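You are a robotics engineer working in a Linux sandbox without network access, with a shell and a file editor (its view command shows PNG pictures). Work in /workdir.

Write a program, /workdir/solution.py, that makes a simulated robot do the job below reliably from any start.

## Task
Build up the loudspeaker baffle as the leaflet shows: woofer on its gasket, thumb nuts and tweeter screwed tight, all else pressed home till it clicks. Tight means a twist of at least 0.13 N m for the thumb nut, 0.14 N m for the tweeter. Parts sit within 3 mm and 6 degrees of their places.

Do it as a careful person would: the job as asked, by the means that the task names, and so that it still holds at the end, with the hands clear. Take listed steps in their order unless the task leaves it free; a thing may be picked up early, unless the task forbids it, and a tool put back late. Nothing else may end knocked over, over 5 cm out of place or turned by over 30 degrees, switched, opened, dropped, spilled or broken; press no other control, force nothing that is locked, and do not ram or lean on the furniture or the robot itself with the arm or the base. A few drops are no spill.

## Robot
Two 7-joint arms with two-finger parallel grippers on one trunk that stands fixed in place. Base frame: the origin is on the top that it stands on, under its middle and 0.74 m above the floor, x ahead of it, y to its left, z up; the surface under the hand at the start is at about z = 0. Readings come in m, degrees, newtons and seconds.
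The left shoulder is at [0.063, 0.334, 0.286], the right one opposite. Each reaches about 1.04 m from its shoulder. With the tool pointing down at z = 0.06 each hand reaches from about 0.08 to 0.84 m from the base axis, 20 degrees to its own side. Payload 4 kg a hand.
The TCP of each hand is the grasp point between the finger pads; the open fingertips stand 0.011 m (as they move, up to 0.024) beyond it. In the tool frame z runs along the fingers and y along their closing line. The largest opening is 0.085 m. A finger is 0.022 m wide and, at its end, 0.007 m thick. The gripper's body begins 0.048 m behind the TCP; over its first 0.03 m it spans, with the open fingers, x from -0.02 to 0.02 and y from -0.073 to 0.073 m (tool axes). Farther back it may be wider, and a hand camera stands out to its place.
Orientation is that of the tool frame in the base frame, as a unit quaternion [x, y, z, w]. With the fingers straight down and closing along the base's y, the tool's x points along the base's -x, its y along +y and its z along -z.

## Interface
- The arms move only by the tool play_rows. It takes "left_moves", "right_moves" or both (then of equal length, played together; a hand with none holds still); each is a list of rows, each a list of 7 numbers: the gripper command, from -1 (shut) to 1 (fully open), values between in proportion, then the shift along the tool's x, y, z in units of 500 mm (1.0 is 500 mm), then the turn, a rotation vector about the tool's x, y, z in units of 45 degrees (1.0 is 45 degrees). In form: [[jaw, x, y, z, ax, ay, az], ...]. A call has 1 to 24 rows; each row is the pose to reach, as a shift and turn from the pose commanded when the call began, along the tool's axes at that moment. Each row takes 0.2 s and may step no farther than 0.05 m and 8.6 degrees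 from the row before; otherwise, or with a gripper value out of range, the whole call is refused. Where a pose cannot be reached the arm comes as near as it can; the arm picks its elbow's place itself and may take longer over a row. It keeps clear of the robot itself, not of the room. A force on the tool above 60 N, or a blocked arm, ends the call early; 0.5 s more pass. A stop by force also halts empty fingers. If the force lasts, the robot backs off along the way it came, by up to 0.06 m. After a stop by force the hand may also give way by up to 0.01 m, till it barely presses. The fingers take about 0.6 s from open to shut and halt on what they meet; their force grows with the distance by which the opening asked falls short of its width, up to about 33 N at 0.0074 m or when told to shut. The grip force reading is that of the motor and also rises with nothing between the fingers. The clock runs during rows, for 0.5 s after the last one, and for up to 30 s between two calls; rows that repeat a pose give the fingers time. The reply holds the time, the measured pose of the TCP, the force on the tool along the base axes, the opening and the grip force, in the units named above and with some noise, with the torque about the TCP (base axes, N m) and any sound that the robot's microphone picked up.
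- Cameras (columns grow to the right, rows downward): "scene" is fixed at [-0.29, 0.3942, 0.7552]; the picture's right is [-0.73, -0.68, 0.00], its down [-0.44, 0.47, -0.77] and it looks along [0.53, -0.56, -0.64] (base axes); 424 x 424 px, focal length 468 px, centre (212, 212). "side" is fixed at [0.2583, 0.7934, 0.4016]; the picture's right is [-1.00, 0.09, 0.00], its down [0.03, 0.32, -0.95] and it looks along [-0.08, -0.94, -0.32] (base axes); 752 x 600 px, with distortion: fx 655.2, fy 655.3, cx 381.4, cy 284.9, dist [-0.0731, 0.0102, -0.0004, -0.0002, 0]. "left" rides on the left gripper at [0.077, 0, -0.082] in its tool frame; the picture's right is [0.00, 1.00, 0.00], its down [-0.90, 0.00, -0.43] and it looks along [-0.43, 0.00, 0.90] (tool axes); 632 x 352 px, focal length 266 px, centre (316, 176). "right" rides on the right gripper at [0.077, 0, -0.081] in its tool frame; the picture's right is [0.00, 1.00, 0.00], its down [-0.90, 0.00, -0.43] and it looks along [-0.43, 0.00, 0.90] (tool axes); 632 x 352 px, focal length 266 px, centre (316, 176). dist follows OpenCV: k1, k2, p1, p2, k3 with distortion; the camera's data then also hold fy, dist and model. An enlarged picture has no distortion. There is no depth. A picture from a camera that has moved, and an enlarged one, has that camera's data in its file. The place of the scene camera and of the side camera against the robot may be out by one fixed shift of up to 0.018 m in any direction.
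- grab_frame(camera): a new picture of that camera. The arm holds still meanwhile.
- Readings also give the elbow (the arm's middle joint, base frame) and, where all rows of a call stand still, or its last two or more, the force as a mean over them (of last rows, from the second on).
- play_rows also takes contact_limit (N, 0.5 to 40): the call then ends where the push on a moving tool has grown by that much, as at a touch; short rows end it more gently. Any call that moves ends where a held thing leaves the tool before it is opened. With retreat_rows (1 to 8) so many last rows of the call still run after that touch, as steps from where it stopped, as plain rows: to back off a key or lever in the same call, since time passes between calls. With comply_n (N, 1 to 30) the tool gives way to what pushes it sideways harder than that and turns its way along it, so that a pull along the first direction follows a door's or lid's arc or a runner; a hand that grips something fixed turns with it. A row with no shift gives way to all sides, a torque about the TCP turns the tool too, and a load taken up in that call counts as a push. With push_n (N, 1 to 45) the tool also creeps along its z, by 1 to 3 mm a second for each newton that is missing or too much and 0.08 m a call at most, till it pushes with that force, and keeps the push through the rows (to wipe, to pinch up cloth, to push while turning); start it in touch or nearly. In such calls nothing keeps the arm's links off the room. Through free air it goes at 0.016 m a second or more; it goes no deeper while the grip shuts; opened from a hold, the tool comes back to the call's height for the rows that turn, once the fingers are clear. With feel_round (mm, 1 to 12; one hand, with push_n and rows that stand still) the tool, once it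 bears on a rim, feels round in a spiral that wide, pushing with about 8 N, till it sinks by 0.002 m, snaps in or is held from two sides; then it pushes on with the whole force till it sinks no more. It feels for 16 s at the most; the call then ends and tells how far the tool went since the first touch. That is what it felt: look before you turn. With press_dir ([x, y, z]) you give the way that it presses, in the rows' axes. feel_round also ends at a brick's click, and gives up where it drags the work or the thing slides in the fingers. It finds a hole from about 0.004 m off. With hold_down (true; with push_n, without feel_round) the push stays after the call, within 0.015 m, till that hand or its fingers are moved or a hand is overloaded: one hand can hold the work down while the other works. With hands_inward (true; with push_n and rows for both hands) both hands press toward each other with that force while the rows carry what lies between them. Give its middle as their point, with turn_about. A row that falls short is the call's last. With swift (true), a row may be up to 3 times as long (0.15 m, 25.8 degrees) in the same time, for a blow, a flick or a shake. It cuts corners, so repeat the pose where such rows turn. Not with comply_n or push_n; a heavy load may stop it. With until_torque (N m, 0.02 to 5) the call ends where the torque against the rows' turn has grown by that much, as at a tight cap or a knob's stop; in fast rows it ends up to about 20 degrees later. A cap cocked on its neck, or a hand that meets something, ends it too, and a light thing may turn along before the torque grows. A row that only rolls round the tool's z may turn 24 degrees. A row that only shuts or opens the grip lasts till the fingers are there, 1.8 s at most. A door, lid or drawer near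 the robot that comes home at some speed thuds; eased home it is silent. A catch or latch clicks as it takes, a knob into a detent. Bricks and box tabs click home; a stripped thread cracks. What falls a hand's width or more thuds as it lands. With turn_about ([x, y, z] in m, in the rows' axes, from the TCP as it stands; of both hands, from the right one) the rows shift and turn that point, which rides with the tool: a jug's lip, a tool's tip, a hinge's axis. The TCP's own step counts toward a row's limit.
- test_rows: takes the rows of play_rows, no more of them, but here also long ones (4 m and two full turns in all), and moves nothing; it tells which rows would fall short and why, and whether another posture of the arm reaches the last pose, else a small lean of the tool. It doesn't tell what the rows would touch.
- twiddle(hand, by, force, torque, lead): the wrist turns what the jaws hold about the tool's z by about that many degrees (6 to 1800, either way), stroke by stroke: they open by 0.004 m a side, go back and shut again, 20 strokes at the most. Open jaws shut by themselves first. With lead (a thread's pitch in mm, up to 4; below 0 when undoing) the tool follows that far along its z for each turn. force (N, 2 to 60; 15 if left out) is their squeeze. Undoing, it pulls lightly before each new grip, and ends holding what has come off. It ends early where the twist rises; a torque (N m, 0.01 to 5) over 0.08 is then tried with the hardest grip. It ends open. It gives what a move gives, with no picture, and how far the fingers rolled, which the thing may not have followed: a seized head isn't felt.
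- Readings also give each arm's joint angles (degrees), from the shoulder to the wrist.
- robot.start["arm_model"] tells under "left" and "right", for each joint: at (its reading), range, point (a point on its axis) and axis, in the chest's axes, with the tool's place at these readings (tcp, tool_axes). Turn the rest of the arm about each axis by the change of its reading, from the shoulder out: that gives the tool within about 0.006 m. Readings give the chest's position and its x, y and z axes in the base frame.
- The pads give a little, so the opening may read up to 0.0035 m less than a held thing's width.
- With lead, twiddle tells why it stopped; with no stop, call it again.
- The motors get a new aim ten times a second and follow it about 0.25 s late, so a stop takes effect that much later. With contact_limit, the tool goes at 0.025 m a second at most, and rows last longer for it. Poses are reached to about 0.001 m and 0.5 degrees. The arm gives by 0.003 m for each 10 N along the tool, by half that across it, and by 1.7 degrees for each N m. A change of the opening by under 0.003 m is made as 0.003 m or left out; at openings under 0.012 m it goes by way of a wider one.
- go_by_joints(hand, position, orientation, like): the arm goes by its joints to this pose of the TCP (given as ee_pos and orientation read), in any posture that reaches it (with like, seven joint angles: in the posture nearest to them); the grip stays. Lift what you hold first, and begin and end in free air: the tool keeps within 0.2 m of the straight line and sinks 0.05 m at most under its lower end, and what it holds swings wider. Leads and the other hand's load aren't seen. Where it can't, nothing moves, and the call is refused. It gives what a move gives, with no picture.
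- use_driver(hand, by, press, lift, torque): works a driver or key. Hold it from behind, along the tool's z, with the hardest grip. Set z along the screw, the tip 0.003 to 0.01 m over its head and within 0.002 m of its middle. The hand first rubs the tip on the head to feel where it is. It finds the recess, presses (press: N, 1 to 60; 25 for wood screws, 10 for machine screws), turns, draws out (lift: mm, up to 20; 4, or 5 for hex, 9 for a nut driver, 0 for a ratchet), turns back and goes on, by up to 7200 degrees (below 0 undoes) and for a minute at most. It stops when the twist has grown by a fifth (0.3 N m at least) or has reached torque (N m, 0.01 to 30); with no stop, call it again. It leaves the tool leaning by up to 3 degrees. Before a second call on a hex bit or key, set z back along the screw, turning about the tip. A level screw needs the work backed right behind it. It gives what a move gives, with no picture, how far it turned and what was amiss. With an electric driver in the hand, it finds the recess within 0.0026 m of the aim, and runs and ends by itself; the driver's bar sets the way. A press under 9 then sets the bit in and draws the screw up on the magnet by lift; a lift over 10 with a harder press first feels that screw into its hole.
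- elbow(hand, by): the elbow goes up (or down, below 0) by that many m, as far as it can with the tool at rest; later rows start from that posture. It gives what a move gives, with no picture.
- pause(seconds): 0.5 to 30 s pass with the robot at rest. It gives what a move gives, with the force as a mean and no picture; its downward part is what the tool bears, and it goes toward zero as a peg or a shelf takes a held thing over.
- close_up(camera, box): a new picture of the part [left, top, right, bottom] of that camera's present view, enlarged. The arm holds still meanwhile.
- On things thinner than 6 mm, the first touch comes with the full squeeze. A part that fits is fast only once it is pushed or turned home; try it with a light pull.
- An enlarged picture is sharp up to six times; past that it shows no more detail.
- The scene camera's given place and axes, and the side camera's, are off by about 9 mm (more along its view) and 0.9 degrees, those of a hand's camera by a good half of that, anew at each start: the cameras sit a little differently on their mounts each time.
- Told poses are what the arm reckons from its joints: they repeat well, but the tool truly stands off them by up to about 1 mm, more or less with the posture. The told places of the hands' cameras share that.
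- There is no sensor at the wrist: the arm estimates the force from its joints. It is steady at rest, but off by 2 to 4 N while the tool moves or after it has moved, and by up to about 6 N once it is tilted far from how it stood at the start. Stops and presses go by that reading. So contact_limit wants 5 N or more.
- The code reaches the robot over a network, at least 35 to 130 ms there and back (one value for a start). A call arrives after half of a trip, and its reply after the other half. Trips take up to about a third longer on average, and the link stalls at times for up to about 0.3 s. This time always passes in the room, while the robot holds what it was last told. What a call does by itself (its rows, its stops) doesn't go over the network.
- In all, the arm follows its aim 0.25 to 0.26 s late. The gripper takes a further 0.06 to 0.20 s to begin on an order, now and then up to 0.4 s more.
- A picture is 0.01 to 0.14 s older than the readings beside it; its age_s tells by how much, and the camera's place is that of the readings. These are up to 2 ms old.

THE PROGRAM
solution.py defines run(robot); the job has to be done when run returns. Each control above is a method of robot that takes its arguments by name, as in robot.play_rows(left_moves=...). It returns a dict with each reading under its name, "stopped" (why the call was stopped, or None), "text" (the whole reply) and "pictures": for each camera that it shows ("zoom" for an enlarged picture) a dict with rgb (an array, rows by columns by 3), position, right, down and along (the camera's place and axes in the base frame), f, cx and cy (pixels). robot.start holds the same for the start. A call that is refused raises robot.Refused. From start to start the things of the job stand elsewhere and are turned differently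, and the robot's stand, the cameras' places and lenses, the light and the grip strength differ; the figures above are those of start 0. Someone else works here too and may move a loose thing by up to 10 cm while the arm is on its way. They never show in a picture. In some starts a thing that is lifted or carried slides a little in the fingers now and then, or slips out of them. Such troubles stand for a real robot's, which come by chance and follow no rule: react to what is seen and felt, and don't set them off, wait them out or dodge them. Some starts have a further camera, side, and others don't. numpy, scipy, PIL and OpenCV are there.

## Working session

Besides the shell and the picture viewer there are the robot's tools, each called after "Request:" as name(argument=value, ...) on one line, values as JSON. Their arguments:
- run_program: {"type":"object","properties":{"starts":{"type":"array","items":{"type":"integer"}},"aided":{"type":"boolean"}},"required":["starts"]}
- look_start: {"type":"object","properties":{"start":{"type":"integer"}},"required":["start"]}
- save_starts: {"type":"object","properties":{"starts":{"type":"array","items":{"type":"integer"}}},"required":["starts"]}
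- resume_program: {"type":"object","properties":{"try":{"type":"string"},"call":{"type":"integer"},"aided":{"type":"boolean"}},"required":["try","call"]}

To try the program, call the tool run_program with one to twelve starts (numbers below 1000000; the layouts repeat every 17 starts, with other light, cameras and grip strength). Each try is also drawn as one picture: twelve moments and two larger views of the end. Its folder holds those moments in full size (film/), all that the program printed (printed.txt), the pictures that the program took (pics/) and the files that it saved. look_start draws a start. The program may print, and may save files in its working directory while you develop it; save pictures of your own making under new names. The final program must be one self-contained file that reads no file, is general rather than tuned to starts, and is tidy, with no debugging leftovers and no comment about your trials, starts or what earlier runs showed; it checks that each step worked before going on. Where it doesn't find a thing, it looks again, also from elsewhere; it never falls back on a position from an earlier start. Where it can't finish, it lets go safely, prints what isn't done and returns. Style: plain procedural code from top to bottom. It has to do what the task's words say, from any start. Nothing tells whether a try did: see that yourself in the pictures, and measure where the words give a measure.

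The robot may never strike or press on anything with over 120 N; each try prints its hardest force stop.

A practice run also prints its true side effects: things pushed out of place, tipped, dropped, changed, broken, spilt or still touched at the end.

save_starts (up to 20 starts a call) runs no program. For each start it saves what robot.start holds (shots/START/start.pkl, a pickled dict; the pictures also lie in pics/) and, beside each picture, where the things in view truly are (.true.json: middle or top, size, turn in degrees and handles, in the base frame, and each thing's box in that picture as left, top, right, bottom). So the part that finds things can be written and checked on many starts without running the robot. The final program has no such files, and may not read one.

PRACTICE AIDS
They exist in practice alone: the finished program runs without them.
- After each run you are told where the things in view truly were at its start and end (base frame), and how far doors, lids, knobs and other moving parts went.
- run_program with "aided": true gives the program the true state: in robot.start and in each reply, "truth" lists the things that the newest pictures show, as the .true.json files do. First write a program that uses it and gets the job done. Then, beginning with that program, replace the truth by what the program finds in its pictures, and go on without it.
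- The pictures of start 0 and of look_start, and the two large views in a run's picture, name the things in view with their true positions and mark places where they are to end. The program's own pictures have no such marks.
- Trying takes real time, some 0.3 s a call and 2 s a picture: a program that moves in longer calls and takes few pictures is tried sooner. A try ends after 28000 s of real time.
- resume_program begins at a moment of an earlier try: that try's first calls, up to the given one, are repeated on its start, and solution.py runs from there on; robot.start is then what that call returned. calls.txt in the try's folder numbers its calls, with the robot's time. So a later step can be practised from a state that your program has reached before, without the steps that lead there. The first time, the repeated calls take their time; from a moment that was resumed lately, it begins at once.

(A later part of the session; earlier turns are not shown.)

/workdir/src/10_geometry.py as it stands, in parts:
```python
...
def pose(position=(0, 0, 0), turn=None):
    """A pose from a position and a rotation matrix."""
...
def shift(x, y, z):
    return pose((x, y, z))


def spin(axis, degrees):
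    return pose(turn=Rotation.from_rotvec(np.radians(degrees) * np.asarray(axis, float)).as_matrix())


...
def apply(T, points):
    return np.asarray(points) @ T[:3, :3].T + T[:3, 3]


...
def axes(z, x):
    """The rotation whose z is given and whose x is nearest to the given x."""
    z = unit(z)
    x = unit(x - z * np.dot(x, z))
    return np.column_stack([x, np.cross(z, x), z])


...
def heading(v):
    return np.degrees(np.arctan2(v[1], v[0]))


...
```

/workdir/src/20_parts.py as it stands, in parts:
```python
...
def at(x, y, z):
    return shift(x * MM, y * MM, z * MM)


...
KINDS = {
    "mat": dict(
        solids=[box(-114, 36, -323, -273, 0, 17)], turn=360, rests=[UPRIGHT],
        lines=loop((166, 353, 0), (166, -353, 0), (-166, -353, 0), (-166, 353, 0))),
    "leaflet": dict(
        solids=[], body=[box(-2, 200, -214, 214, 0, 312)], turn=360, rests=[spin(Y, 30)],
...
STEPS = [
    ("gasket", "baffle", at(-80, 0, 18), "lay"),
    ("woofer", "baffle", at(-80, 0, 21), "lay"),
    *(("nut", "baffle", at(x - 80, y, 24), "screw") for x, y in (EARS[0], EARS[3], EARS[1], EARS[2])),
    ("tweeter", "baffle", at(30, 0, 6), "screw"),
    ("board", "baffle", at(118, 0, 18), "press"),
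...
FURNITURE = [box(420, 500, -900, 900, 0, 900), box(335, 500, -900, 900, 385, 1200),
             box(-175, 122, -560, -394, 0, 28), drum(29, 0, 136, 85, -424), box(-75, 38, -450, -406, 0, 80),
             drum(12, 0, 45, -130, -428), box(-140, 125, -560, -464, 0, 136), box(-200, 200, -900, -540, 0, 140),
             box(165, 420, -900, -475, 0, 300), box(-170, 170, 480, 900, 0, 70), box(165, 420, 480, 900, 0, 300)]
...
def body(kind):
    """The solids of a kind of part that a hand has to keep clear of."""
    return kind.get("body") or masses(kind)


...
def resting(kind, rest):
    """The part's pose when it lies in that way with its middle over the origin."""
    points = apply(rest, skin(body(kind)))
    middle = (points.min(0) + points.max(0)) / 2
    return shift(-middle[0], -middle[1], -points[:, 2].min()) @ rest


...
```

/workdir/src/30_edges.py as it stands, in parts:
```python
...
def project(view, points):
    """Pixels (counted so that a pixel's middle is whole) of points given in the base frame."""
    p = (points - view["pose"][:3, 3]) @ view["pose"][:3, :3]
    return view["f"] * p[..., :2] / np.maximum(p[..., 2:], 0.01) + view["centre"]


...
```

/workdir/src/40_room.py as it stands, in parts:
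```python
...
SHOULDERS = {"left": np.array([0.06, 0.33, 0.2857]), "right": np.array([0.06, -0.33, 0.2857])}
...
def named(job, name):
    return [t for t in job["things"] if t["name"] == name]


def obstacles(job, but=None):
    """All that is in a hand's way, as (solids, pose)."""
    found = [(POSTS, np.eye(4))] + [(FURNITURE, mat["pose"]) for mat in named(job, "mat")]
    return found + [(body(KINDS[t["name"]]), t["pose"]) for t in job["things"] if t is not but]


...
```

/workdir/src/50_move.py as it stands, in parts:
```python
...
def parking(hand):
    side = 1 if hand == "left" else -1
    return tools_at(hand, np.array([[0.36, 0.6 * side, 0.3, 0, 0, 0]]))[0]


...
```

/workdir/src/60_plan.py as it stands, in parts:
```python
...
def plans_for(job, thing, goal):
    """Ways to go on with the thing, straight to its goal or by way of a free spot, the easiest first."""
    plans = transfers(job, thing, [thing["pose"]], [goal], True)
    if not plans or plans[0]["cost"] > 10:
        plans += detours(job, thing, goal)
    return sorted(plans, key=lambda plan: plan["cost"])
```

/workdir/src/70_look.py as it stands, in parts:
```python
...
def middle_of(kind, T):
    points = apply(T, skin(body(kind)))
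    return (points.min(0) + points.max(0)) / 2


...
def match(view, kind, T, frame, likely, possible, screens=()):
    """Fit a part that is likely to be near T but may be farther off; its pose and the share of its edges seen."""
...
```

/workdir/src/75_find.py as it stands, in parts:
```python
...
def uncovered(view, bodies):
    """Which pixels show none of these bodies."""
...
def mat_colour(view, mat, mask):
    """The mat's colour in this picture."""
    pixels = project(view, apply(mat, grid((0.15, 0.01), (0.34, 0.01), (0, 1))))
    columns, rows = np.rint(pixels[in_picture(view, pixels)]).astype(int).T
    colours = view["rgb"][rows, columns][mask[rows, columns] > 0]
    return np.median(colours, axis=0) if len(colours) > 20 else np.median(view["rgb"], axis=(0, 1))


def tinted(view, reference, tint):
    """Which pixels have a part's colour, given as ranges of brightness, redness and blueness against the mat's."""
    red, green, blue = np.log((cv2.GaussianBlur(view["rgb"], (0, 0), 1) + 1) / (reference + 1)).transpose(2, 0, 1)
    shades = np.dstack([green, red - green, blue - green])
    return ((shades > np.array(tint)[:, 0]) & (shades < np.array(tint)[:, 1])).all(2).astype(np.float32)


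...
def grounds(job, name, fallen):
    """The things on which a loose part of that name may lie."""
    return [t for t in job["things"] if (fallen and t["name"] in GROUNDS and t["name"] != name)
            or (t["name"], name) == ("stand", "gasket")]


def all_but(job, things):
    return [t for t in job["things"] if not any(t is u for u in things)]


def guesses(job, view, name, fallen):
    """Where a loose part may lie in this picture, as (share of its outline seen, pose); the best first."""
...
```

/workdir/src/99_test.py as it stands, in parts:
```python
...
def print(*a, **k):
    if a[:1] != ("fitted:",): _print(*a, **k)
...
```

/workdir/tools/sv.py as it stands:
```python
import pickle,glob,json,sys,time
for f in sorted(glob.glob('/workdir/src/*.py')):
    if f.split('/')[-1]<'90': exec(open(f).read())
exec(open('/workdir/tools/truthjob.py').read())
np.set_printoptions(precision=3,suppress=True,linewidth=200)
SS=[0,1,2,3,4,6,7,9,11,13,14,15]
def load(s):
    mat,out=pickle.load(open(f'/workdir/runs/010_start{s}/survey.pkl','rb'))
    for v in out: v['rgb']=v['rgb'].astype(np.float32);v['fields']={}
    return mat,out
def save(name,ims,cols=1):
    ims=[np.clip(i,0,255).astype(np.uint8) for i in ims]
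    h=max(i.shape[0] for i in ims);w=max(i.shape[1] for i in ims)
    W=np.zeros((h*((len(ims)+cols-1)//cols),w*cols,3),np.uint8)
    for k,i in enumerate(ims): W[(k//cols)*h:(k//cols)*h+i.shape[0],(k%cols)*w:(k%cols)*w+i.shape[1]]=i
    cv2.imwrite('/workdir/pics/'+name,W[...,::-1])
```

View /workdir/runs/028_start60/film.png

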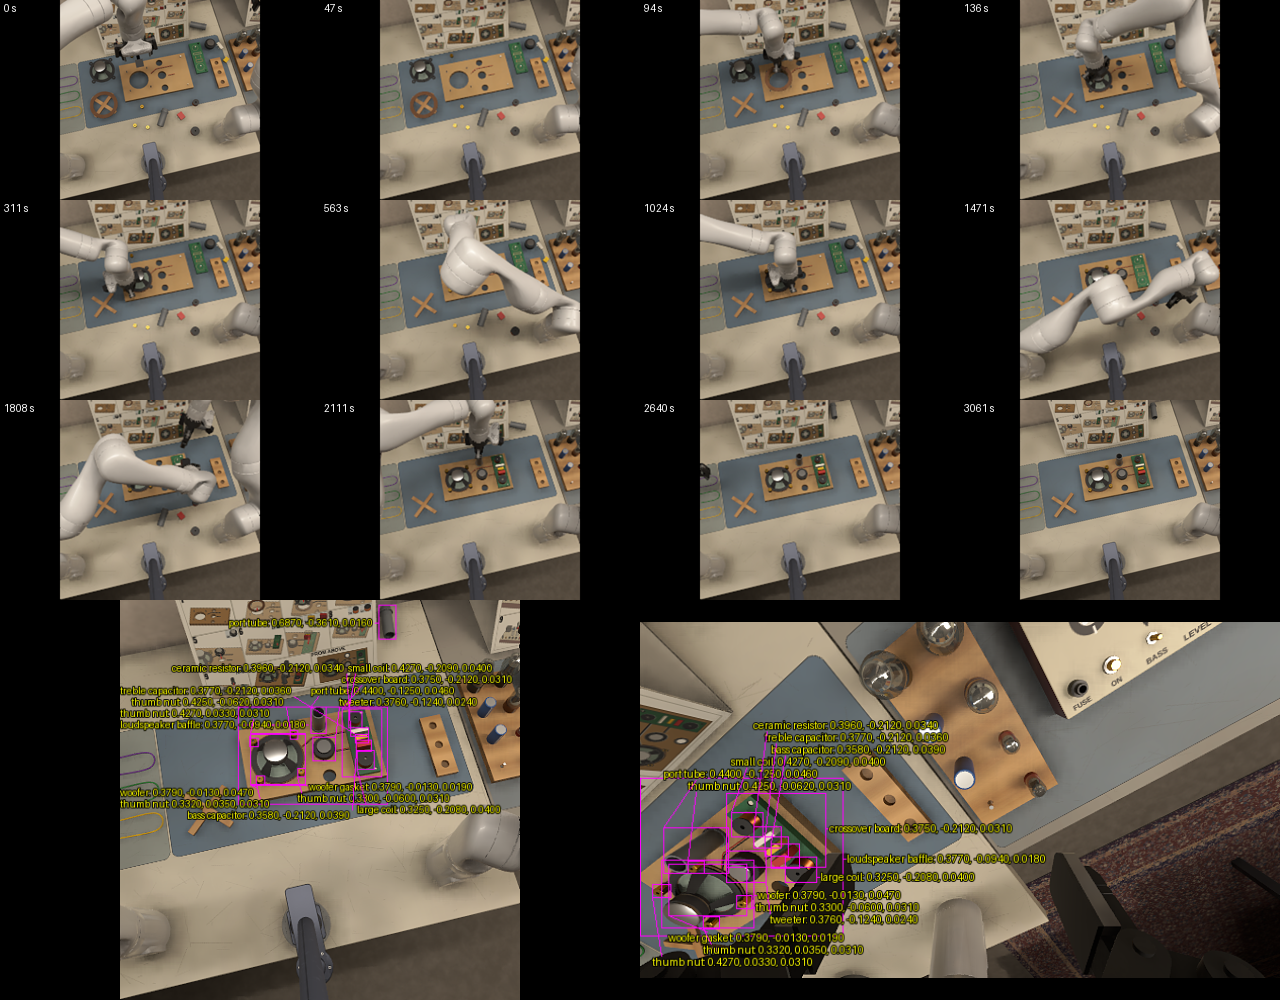

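```bash
cd /workdir; python - <<'EOF'
import cv2,numpy as np,json,glob
def sheet(d,ids,out,cols=4,w=400):
    ims=[]
    for i in ids:
        f=glob.glob(f'{d}/pics/{i:03d}_*.png')[0]; im=cv2.imread(f); j=json.load(open(f[:-3]+'json'))
        im=cv2.resize(im,(w,int(w*352/632)),interpolation=cv2.INTER_AREA); cv2.putText(im,f"{i} {np.round(j['position'],2)}",(4,14),0,0.45,(0,255,255),1); ims.append(im)
    while len(ims)%cols: ims.append(ims[0]*0)
    cv2.imwrite(out,np.vstack([np.hstack(ims[k:k+cols]) for k in range(0,len(ims),cols)]))
ids=sorted(int(f.split('/')[-1].split('_')[0]) for f in glob.glob('runs/028_start60/pics/*.png'))
ids=[i for i in ids if i>=963]; print(ids)
sheet('runs/028_start60',ids[:32],'pics/s60.png')
sheet('runs/028_start53',[138,149,150,183,184,200,201,305] if 0 else sorted(int(f.split('/')[-1].split('_')[0]) for f in glob.glob('runs/028_start53/pics/*.png'))[-22:-13],'pics/s53.png',3,520)
EOF
sed -n 905,1081p runs/028_start60/calls.txt | grep -E "close_up|grab" | tr '\n' ';'
```

```text
[963, 969, 973, 977, 982, 986, 990, 994, 999, 1004, 1009, 1013, 1018, 1023, 1031, 1038, 1042, 1046, 1050, 1056, 1060, 1065, 1071, 1075, 1081, 1085, 1092, 1096, 1102, 1106, 1112, 1117, 1121, 1125, 1129, 1133, 1137]
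910 2135.6 s close_up;916 2143.2 s close_up;920 2159.5 s close_up;924 2191.3 s close_up;928 2224.2 s close_up;932 2258.1 s close_up;936 2266.5 s close_up;940 2298.4 s close_up;945 2334.9 s close_up;949 2346.2 s close_up;954 2384.3 s close_up;958 2388.2 s close_up;963 2397.3 s close_up;968 2432.9 s close_up;976 2451.4 s close_up;982 2487.6 s close_up;986 2498.0 s close_up;990 2532.1 s close_up;994 2565.6 s close_up;1000 2601.3 s close_up;1004 2609.8 s close_up;1008 2641.5 s close_up;1014 2677.7 s close_up;1018 2709.4 s close_up;1024 2747.2 s close_up;1028 2755.3 s close_up;1034 2790.4 s close_up;1038 2822.1 s close_up;1044 2859.7 s close_up;1048 2891.1 s close_up;1054 2927.1 s close_up;1058 2935.1 s close_up;1062 2966.8 s close_up;1066 3000.6 s close_up;1070 3006.5 s close_up;1074 3015.2 s close_up;1078 3049.4 s close_up;
```

View /workdir/pics/s60.png

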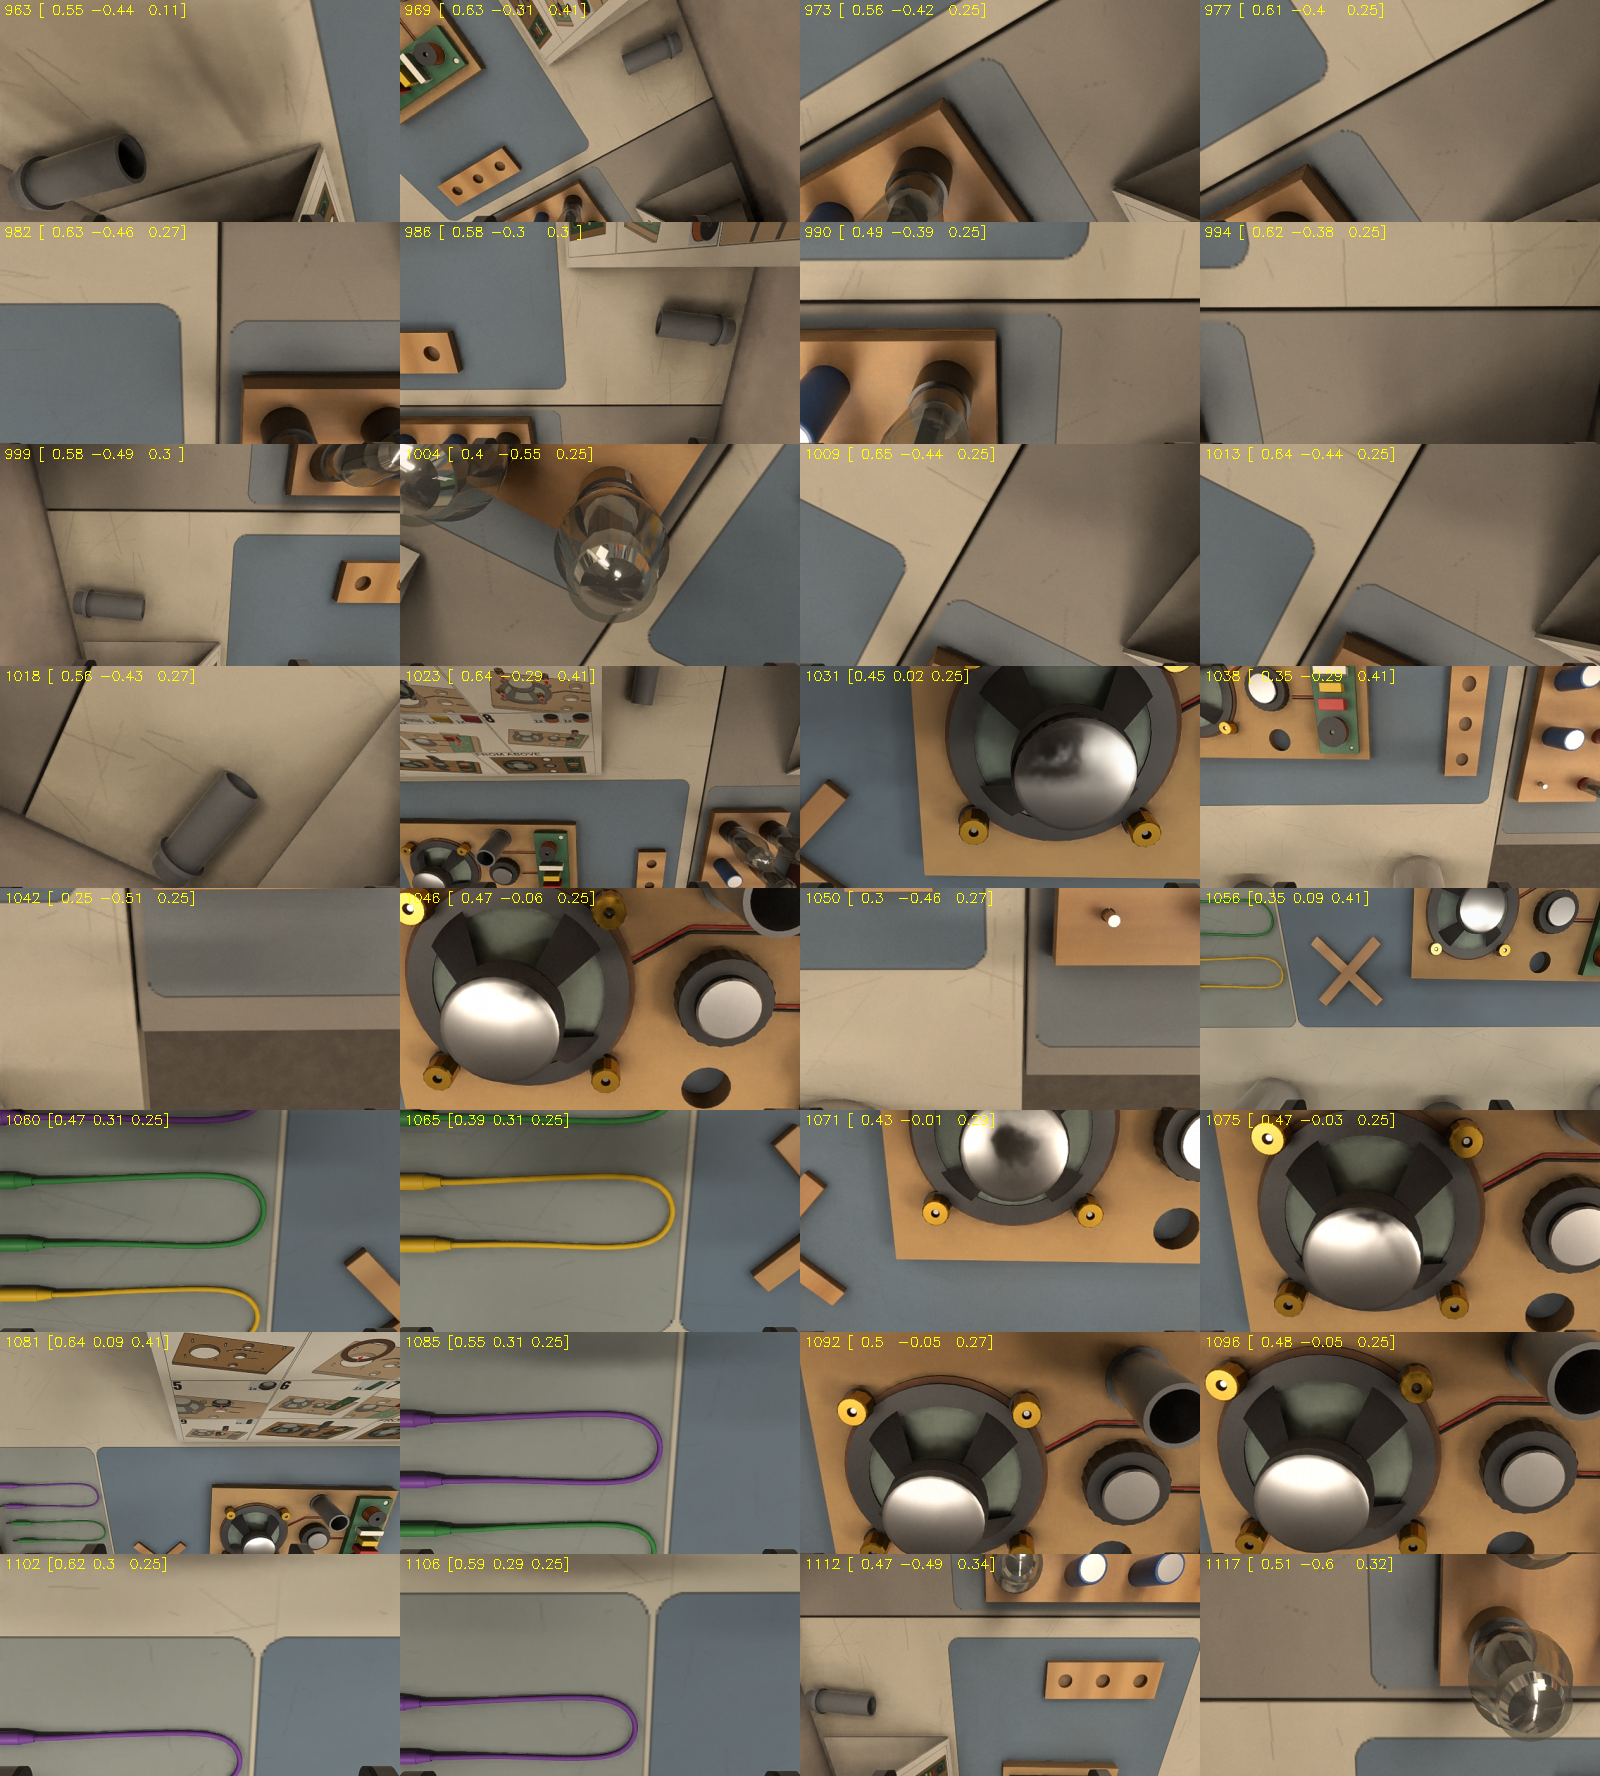

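View /workdir/pics/s53.png

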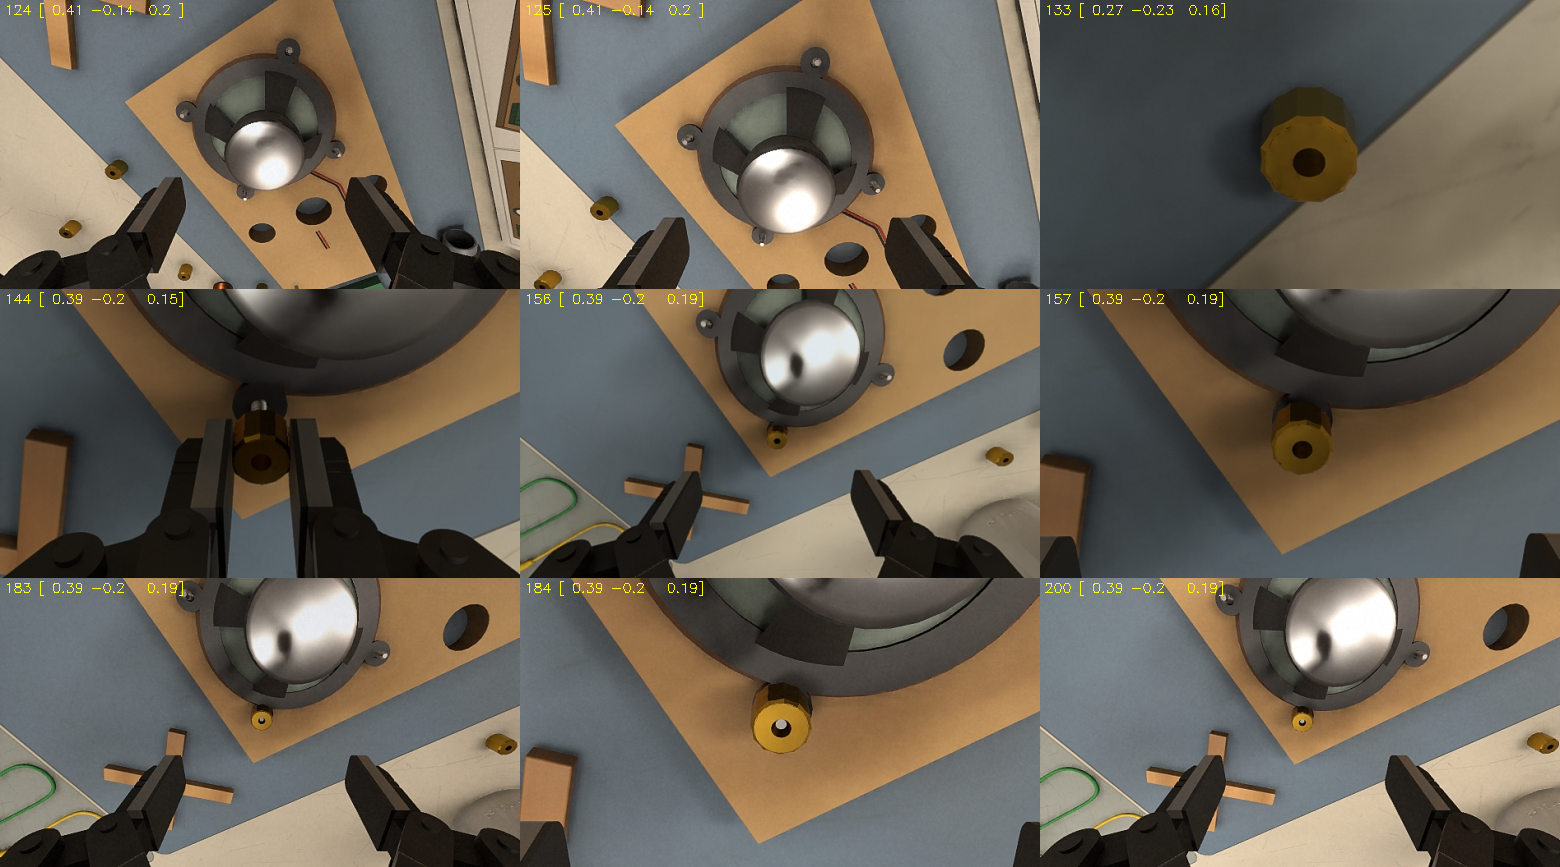

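```bash
cd /workdir; grep -h -i "twiddle" runs/025_start41/log.txt | cut -c1-330 | head -16; python - <<'EOF'
import glob,re
for d in sorted(glob.glob('/workdir/runs/028_start*')):
    L=[l.split() for l in open(d+'/calls.txt') if re.match(r'\d+ ',l)]
    out=[];prev=False
    for a,b in zip(L,L[1:]):
        if b[3]=='twiddle': out.append(('' if prev else '| ')+'%d'%(float(b[1])-float(a[1])))
        prev=b[3]=='twiddle'
    print(d[-2:],' '.join(out))
EOF
cat tools/truthjob.py | head -40; cat runs/028_start60/pics/999_zoom.json; sed -n 1,89p src/95_debug.py
```

```text
129 twiddle l  {'by': 1800, 'force': 15, 'torque': 0.2, 'lead': 0.8} t=248.6 p=[325.2, 37.6, 58.8] F=[-0.2, 0.5, 0.0] w=24.8 j=[8, 53, -64, 115, 62, 55, 160] fingers rolled: 940.0 | strokes: 6
130 twiddle l  {'by': 1800, 'force': 15, 'torque': 0.2, 'lead': 0.8} t=318.9 p=[325.2, 38.3, 57.0] F=[0.9, 1.9, 1.0] w=24.8 j=[8, 53, -63, 114, 61, 54, 162] fingers rolled: 900.0 | strokes: 6
131 twiddle l  {'by': 1800, 'force': 15, 'torque': 0.2, 'lead': 0.8} t=358.0 p=[325.5, 39.0, 56.8] F=[-0.2, 1.2, 1.3] w=24.8 j=[12, 46, -53, 115, 53, 46, 118] fingers rolled: 335.0 | strokes: 4 | stopped: the twist at the wrist rose to the torque asked for
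170 twiddle l  {'by': 1800, 'force': 15, 'torque': 0.2, 'lead': 0.8} t=475.2 p=[419.4, -56.8, 58.2] F=[-0.1, 2.3, 1.1] w=24.8 j=[20, 57, -51, 87, 50, 60, 161] fingers rolled: 920.0 | strokes: 6
171 twiddle l  {'by': 1800, 'force': 15, 'torque': 0.2, 'lead': 0.8} t=545.8 p=[419.5, -57.4, 55.7] F=[1.3, 0.4, -1.0] w=24.8 j=[19, 58, -53, 87, 51, 61, 160] fingers rolled: 900.0 | strokes: 6
172 twiddle l  {'by': 1800, 'force': 15, 'torque': 0.2, 'lead': 0.8} t=585.4 p=[419.1, -56.3, 55.3] F=[0.8, 0.3, 0.2] w=24.8 j=[23, 54, -43, 88, 42, 55, 116] fingers rolled: 336.0 | strokes: 4 | stopped: the twist at the wrist rose to the torque asked for
215 twiddle l  {'by': 1800, 'force': 15, 'torque': 0.2, 'lead': 0.8} t=707.9 p=[419.8, 37.8, 58.0] F=[-0.7, 0.4, -1.9] w=25.9 j=[6, 54, -56, 101, 54, 56, 166] fingers rolled: 850.0 | strokes: 6
216 twiddle l  {'by': 1800, 'force': 15, 'torque': 0.2, 'lead': 0.8} t=777.1 p=[418.8, 38.5, 56.2] F=[0.2, 2.4, -0.1] w=25.6 j=[5, 55, -58, 101, 56, 57, 164] fingers rolled: 900.0 | strokes: 6
217 twiddle l  {'by': 1800, 'force': 15, 'torque': 0.2, 'lead': 0.8} t=826.5 p=[419.1, 39.1, 55.0] F=[0.8, -0.3, -0.6] w=25.9 j=[28, 41, -17, 103, 18, 39, 24] fingers rolled: 413.0 | strokes: 5 | stopped: the twist at the wrist rose to the torque asked for
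258 twiddle l  {'by': 1800, 'force': 15, 'torque': 0.2, 'lead': 0.8} t=943.1 p=[324.0, -56.2, 58.5] F=[-0.2, 1.4, 1.0] w=24.8 j=[22, 55, -57, 100, 55, 58, 164] fingers rolled: 880.0 | strokes: 6
259 twiddle l  {'by': 1800, 'force': 15, 'torque': 0.2, 'lead': 0.8} t=1012.9 p=[324.1, -56.2, 56.7] F=[0.0, 1.7, 0.3] w=24.8 j=[21, 57, -60, 100, 57, 59, 163] fingers rolled: 900.0 | strokes: 6
260 twiddle l  {'by': 1800, 'force': 15, 'torque': 0.2, 'lead': 0.8} t=1060.2 p=[323.9, -55.6, 55.7] F=[-0.4, 0.9, -0.2] w=24.8 j=[39, 43, -24, 101, 24, 41, 36] fingers rolled: 373.0 | strokes: 5 | stopped: the twist at the wrist rose to the torque asked for
309 twiddle r  {'by': 1800, 'force': 15, 'torque': 0.2, 'lead': 2.3} t=1192.7 p=[371.2, -118.2, 45.5] F=[2.4, -1.4, -1.4] w=64.8 j=[42, 34, 10, 120, -12, 27, -61] fingers rolled: 693.0 | strokes: 7 | stopped: the twist at the wrist rose to the torque asked for
52 | 59 69 50 | 59 69 50 | 59 70 50 | 62 70 37 | 57
53 | 62 71 67 | 2 | 2 | 2 | 2 | 2 | 2 | 2 | 2
54 | 63 70 36 | 63 70 37 | 58 69 50 | 60 70 49 | 56
55 | 61 70 46 | 60 69 38 22 | 59 70 50 | 62 69 37 | 65
56 | 63 69 36 | 60 69 39 | 60 69 49 | 60 70 49 | 56
57 | 61 69 47 | 62 69 38 | 61 69 38 | 60 69 50 | 66
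58 | 62 69 39 | 61 69 39 | 60 69 49 | 61 70 47 | 66
59 | 63 69 38 | 60 69 39 24 | 59 69 50 | 63 69 43 | 57
60 | 61 69 48 | 63 69 37 | 61 69 39 | 63 70 43 | 56
61 | 60 69 50 | 60 69 49 | 59 69 50 | 61 69 38 | 57
62 | 61 69 38 | 61 70 39 | 60 69 57 | 59 69 49 | 65
63 | 61 70 39 | 61 70 39 | 61 69 47 | 61 69 47 | 57
import json,glob,pickle
NAMES={'loudspeaker baffle':'baffle','woofer gasket':'gasket','woofer':'woofer','thumb nut':'nut','tweeter':'tweeter','crossover board':'board','treble capacitor':'treble capacitor','bass capacitor':'bass capacitor','ceramic resistor':'resistor','large coil':'large coil','small coil':'small coil','port tube':'tube'}
MATS={0:(.372,-.09),1:(.372,-.09),2:(.372,-.29),3:(.322,-.04),4:(.422,-.29),5:(.372,-.29),8:(.372,-.19),16:(.372,-.04)}
def from_truth(t):
    name=NAMES.get(t['name'])
    if not name: return None
    k=KINDS[name];c=t['centre']
    R_=np.eye(4) if t['tilt']<10 else spin(Y,92.7) if name=='tube' else spin(X,90)
    z=t['foot_top_z'][0] if name=='gasket' else 0
    return dict(name=name,pose=shift(c[0],c[1],z)@spin(Z,t['yaw'])@resting(k,R_),ground=np.eye(4),host=None)
def layout(s):
    th={}
    for f in glob.glob(f'/workdir/shots/{s}/pics/*.true.json'):
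        for t in json.load(open(f))['things']: th[(t['name'],tuple(t['centre']))]=t
    things=[x for x in map(from_truth,th.values()) if x]
    g=[t for t in things if t['name']=='gasket'][0]
    things.append(dict(name='stand',pose=shift(0,0,-g['pose'][2,3])@g['pose']@spin(Z,45),ground=np.eye(4),host=None))
    return dict(things=things,mat=shift(*MATS.get(s,(.372,-.09)),0))
{"position": [0.5786, -0.4934, 0.3017], "right": [-1.0, -0.009, -0.0038], "down": [-0.0097, 0.9025, 0.4306], "along": [-0.0004, 0.4306, -0.9026], "f": 398.4, "cx": 316.0, "cy": 263.6, "age_s": 0.02}
# ================= development only
import pickle, time, base64, zlib, traceback
DBG = dict(calls=0, n=0, log=None, views=[])
def note(*a):
    if DBG["log"] is None: DBG["log"] = open("log.txt", "w")
    print(*a, file=DBG["log"], flush=True)
_command = command
def command(job, control, **k):
    DBG["calls"] += 1
    try: r = _command(job, control, **k)
    except job["robot"].Refused as e:
        note(DBG["calls"], control, "REFUSED", str(e)[:300]); raise
    if "truth" in r: DBG["truth"] = r["truth"]
    hand = k.get("hand") or k.get("camera") or ("left" if "left_moves" in k else "right")
    opts = {a: (np.round(b, 2).tolist() if a == "press_dir" else b) for a, b in k.items() if not a.endswith("_moves") and a not in ("hand", "camera", "position", "orientation", "like")}
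    extra = [l for l in r["text"].split("\n") if not l.startswith(("left_", "right_", "time_s", "chest", "left joints", "right joints", "truth"))]
    s = ""
    if "time_s" in r and hand + "_ee_pos" in r:
        s = "t=%.1f p=%s F=%s w=%.1f" % (r["time_s"], (np.array(r[hand + "_ee_pos"]) * 1000).round(1).tolist(), r[hand + "_force"], r[hand + "_gripper_width"] * 1000)
        if len(k.get(hand + "_moves", [])) > 8 or control != "play_rows": s += " j=%s" % np.round(r[hand + "_joint angles"]).astype(int).tolist()
    note(DBG["calls"], control.replace("play_rows", "rows"), hand[0], len(k.get(hand + "_moves", [])) or "", opts or "", s, " | ".join(extra)[:600] if control not in ("close_up", "grab_frame") else "")
    return r
_picture = picture
def picture(job, hand, frame=None):
    v = _picture(job, hand, frame); v["call"] = DBG["calls"]; v["drawn"] = v["rgb"].astype(np.uint8)[..., ::-1].copy()
    DBG["views"].append(dict({k: x for k, x in v.items() if k not in ("rgb", "fields", "drawn")}, hand=hand, tool=tool_pose(job, hand), things=[dict(t, host=t["host"] and t["host"]["name"]) for t in job["things"]], truth=DBG.get("truth")))
    return v
_refine = refine
def refine(view, shape, T, frame, freedom, screens=(), *a):
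    out, share = _refine(view, shape, T, frame, freedom, screens, *a)
    name = next((n for n, k in KINDS.items() if k["solids"] is shape["solids"]), None)
    if name and "drawn" in view and not DBG.get("quiet"):
        d = difference(frame, out @ inverse(T) @ frame)
        note("   fit", name, "%.2f" % share, "moved", (d[:3] * 1000).round(1).tolist(), np.degrees(d[3:]).round(1).tolist(), "at", (out[:3, 3] * 1000).round(1).tolist())
        p, _ = visible_edges(view, shape, out, screens)
        for u in project(view, apply(out, p)): cv2.circle(view["drawn"], tuple(np.rint(u * 8).astype(int).tolist()), 6, (0, 255, 0) if share > 0.4 else (0, 0, 255), -1, cv2.LINE_AA, 3)
        cv2.imwrite("v%04d.jpg" % view["call"], view["drawn"])
    return out, share
def checkpoint(job, k):
    state = {a: b for a, b in job.items() if a not in ("robot", "reading")}
    DBG.setdefault("states", {})[k] = (DBG["calls"], pickle.dumps(state))
    pickle.dump((DBG["states"], DBG["views"]), open("state.pkl", "wb"))

_take = take
def take(job, thing, plan):
    tl = lambda T: round(np.degrees(np.arccos(np.clip(-T[2, 2], -1, 1)))) * (1 if T[2, 0] > 0 else -1)
    note("PLAN", thing["name"], plan["hand"][0], "final" if plan["final"] else "detour", round(plan["cost"], 1), tl(plan["start"] @ plan["grip"]), tl(plan["end"] @ plan["grip"]), (plan["start"][:3, 3] * 1000).round().tolist())
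    return _take(job, thing, plan)
_lower = lower
def lower(job, hand, goal, kind):
    r = _lower(job, hand, goal, kind); note("LOWER %.1f" % (r * 1000)); return r
_push = push_down
def push_down(job, hand, goal, force, **o):
    r = _push(job, hand, goal, force, **o); d = (tool_pose(job, hand)[:3, 3] - goal[:3, 3]) / MM; note("PUSH %d: %.1f (%.1f %.1f)" % (force, r * 1000, d[0], d[1])); return r
_touch = touch_top
def touch_top(*a):
    r = _touch(*a); note("TOP %.1f" % (r * 1000)); return r
_watch = watch
def watch(job, place):
    r = _watch(job, place); h = other(job["load"]["hand"]); e = (tool_pose(job, h) @ MOUNT)[:3, 3] - place[:3, 3]
    note("WATCH", r, round(heading(e)), round(np.degrees(np.arcsin(unit(e)[2]))), round(np.linalg.norm(e) * 1000)); return r
_see = see_in_place
def see_in_place(*a):
    r = _see(*a); note("SEAT", None if r is None else (r * 1000).round(1).tolist()); return r
def found(job, name):
    t = named(job, name)[-1]; note("FOUND", name, (middle_of(KINDS[name], t["pose"]) * 1000).round().astype(int).tolist(), t["pose"][2, :3].round(2).tolist(), "slant %.0f" % np.degrees(np.arccos(min(t["ground"][2, 2], 1))))
_look_for = look_for
def look_for(job, hand, name, view):
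    r = _look_for(job, hand, name, view)
    if r: found(job, name)
    return r
_examine = examine
def examine(job, name, view, spot, turn):
    DBG["quiet"] = True; t0 = time.time()
    try: share, T, ground = _examine(job, name, view, spot, turn)
    finally: DBG["quiet"] = False
    if T is None: note("EXAMINE no way", name); return share, T, ground
    DBG["views"][-1].update(exam=(name, spot, {k: x for k, x in view.items() if k not in ("rgb", "fields", "drawn")}, share, T, ground))
    m = middle_of(KINDS[name], T)
    tr = [x for x in DBG.get("truth") or [] if name.split()[0] in x["name"] and ("gasket" in x["name"]) == (name == "gasket")]
    x = min(tr, key=lambda x: np.linalg.norm(np.array(x["centre"]) - m)) if tr else None
    note("EXAMINE", DBG["calls"], name, "%.2f" % share, (m * 1000).round().astype(int).tolist(), "t%.0f" % np.degrees(np.arccos(np.clip(T[2, 2], -1, 1))), "s%.0f" % np.degrees(np.arccos(min(ground[2, 2], 1))),
         x and "true %s t%s" % (((np.array(x["centre"]) - m) * 1000).round().astype(int).tolist(), x.get("tilt")), "%.0fs" % (time.time() - t0))
    return share, T, ground
_forget_moved = forget_moved
def forget_moved(job, view, hint):
    a = list(job["things"]); _forget_moved(job, view, hint); gone = [t["name"] for t in a if not any(t is u for u in job["things"])]
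    if gone: note("MOVED", gone)
```

```bash
cd /workdir; cat > /tmp/t12.py <<'EOF'
exec(open('/workdir/tools/survey.py').read())
def pic(d,i):
    f=glob.glob(f'/workdir/runs/{d}/pics/{i:03d}_*.png')[0]; j=json.load(open(f[:-3]+'json'))
    return dict(pose=pose(j['position'],axes(np.array(j['along']),np.array(j['right']))),f=j['f'],centre=np.array([j['cx'],j['cy']])-0.5,rgb=cv2.imread(f)[...,::-1].astype(np.float32),fields={},screens=[])
mat=shift(0.372,-0.09,0); B=shift(0.377,-0.094,0)@spin(Z,-91)
job=dict(things=[dict(name='mat',pose=mat,host=None),dict(name='leaflet',pose=mat@at(174,0,0)@spin(Y,30),host=None),dict(name='baffle',pose=B,host=None)],aim={h:parking(h) for h in SHOULDERS})
for n,h,p,_ in STEPS[:14]:
    host=named(job,h)[0]; job['things'].append(dict(name=n,pose=host['pose']@p,host=host,ground=np.eye(4)))
kind=KINDS['tube']
if __name__=='__main__':
  ims=[]
  for i in (969,986,999,1023,1112):
    v=pic('028_start60',i); v['mat']=mat_colour(v,mat,uncovered(v,obstacles(job))); t0=time.time()
    G=guesses(job,v,'tube',True)
    print(i,round(time.time()-t0),[(round(s,2),middle_of(kind,T).round(3).tolist(),round(heading(T[:3,2]))) for s,T in G[:5]])
    m=uncovered(v,[(body(KINDS[t['name']]),t['pose']) for t in all_but(job,grounds(job,'tube',True))]+[(FURNITURE,mat)])
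    ims.append(v['rgb']*(0.4+0.6*m[...,None])+np.array([80,0,0])*tinted(v,v['mat'],kind['tint'])[...,None])
  save('m60.png',ims,2)
EOF
time python /tmp/t12.py
```

```text
969 11 [(np.float64(0.68), [0.51, -0.507, 0.018], 92), (np.float64(0.35), [0.557, -0.48, 0.018], -2), (np.float64(0.44), [0.484, -0.489, 0.018], 178), (np.float64(0.38), [0.529, -0.459, 0.04], -90), (np.float64(0.31), [0.528, -0.455, 0.04], 0)]
986 5 [(np.float64(0.93), [0.683, -0.361, 0.018], 174), (np.float64(0.46), [0.485, -0.484, 0.018], -4), (np.float64(0.33), [0.553, -0.482, 0.018], 5), (np.float64(0.3), [0.695, -0.479, 0.018], -178), (np.float64(0.26), [0.618, -0.48, 0.018], -179)]
999 5 [(np.float64(0.88), [0.689, -0.363, 0.018], 172), (np.float64(0.55), [0.515, -0.501, 0.018], -91), (np.float64(0.43), [0.676, -0.389, 0.04], -90), (np.float64(0.35), [0.573, -0.491, 0.018], 0), (np.float64(0.38), [0.674, -0.393, 0.04], 0)]
1023 6 [(np.float64(0.63), [0.514, -0.506, 0.018], 92), (np.float64(0.47), [0.392, 0.003, 0.018], 155), (np.float64(0.36), [0.409, -0.016, 0.036], 15), (np.float64(0.31), [0.535, -0.456, 0.04], -90), (np.float64(0.19), [0.599, -0.507, 0.018], 90)]
1112 6 [(np.float64(0.93), [0.689, -0.363, 0.018], 173), (np.float64(0.57), [0.508, -0.5, 0.018], -89), (np.float64(0.4), [0.634, -0.381, 0.04], -90), (np.float64(0.38), [0.663, -0.383, 0.04], 0), (np.float64(0.36), [0.665, -0.385, 0.04], -90)]
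real	0m34.843s
user	0m34.692s
sys	0m0.331s
```

View /workdir/pics/m60.png

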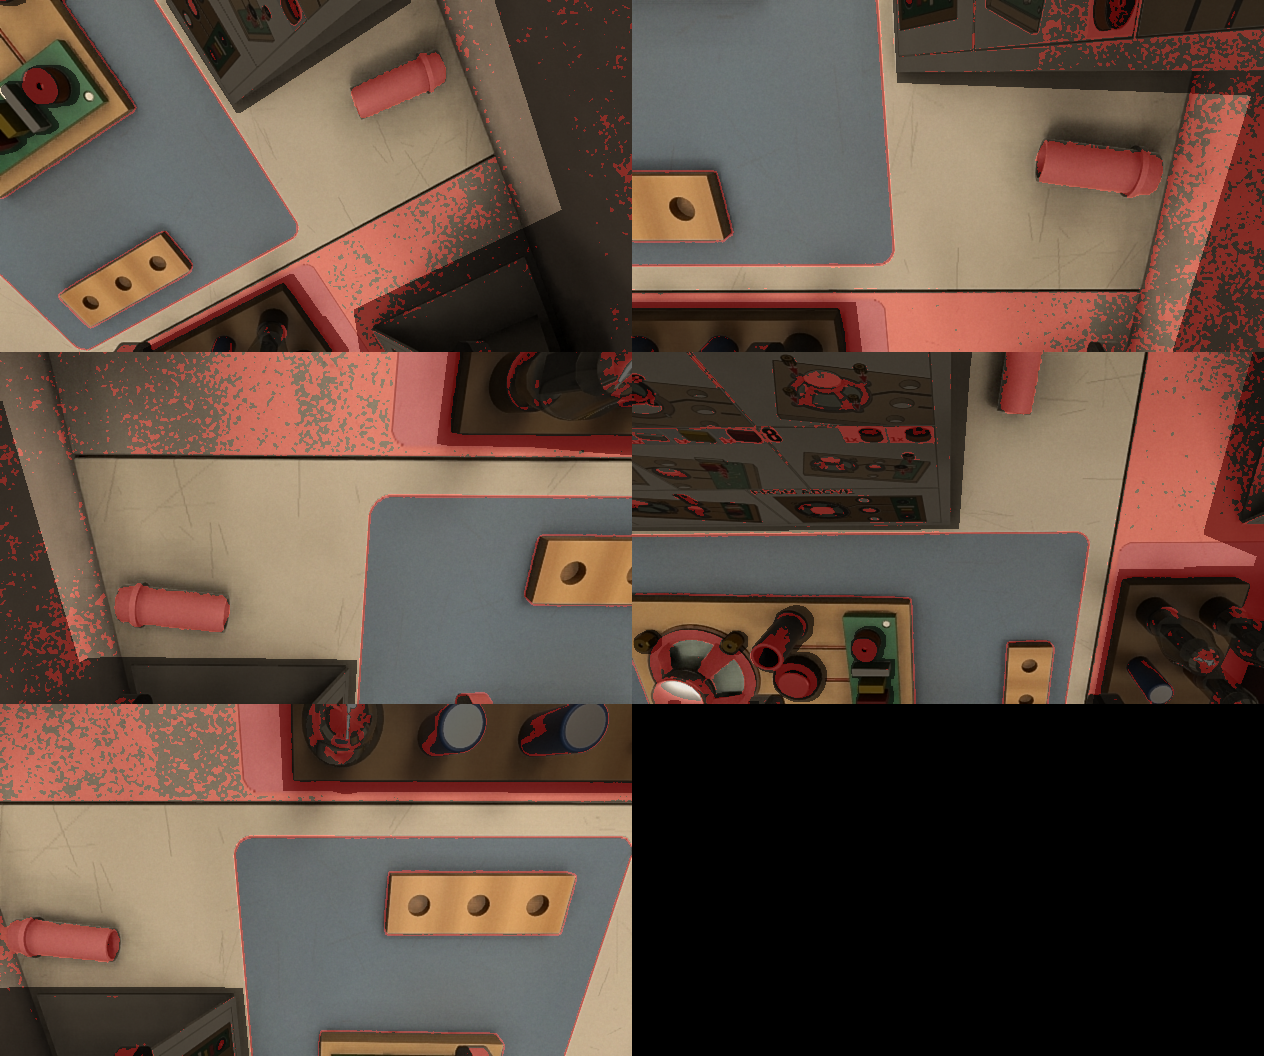

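```bash
cd /workdir; cat > /tmp/t13.py <<'EOF'
src=open('/tmp/t12.py').read().split("if __name__")[0]; exec(src)
ims=[]
for i in (969,986,999,1018):
    v=pic('028_start60',i); im=np.clip(v['rgb']*1.5,0,255).astype(np.uint8).copy()
    for x,c in ((0.36,(255,0,0)),(0.42,(0,255,0))):
        for y in np.arange(-0.5,0,0.01):
            u=project(v,apply(mat,(x,y,0))); cv2.circle(im,tuple(np.rint(u).astype(int).tolist()),1,c,-1)
    ims.append(im)
ims.append(cv2.resize(cv2.imread('/workdir/start0/pics/000_side.png')[:419,:,::-1],(632,352)))
ims.append(cv2.resize(cv2.imread('/workdir/runs/028_start53/film/11_551s.png')[...,::-1],(352,352)))
save('w60.png',ims,2)
T=shift(0.687,-0.361,0)@spin(Z,174)@resting(kind,kind['rests'][1]); job['things'].append(dict(name='tube',pose=T,ground=np.eye(4),host=None,fallen=True))
P=plans_for(job,job['things'][-1],B@STEPS[14][2]); print(len(P))
for p in P[:6]: print(round(p['cost'],1),p['hand'],p['final'],p['width'],p['taking'],(p['start']@p['grip'])[:3,2:].T.ravel(),(p['end']@p['grip'])[:3,2:].T.ravel())
print(sim(job,14))
EOF
time python /tmp/t13.py
```

```text
24
12.1 right False 0.03 (np.float64(0.04), array([-0.003, -0.011,  0.043])) [ 0.072  0.253 -0.965  0.664 -0.363  0.031] [ 0.024  0.041 -0.999  0.451  0.16   0.032]
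12.5 right False 0.03 (np.float64(0.04), array([-0.003, -0.011,  0.043])) [ 0.072  0.253 -0.965  0.664 -0.363  0.031] [-0.024  0.041 -0.999  0.473  0.16   0.032]
12.5 right False 0.03 (np.float64(0.04), array([-0.015, -0.01 ,  0.041])) [ 0.327  0.217 -0.92   0.69  -0.365  0.031] [ 0.152  0.263 -0.953  0.464  0.183  0.032]
12.6 right False 0.03 (np.float64(0.04), array([-0.003, -0.011,  0.043])) [ 0.072  0.253 -0.965  0.664 -0.363  0.031] [ 0.259  0.046 -0.965  0.458  0.157  0.031]
12.9 right False 0.03 (np.float64(0.04), array([-0.015, -0.01 ,  0.041])) [ 0.327  0.217 -0.92   0.69  -0.365  0.031] [-0.152  0.263 -0.953  0.46   0.183  0.032]
13.4 right False 0.03 (np.float64(0.04), array([-0.015, -0.01 ,  0.041])) [ 0.327  0.217 -0.92   0.69  -0.365  0.031] [ 0.368  0.137 -0.92   0.46   0.185  0.031]
Traceback (most recent call last):
  File "/tmp/t13.py", line 15, in <module>
    print(sim(job,14))
          ~~~^^^^^^^^
  File "<string>", line 19, in sim
  File "<string>", line 248, in stand_over
KeyError: 'jaw'

real	0m15.355s
user	0m15.411s
sys	0m0.136s
```

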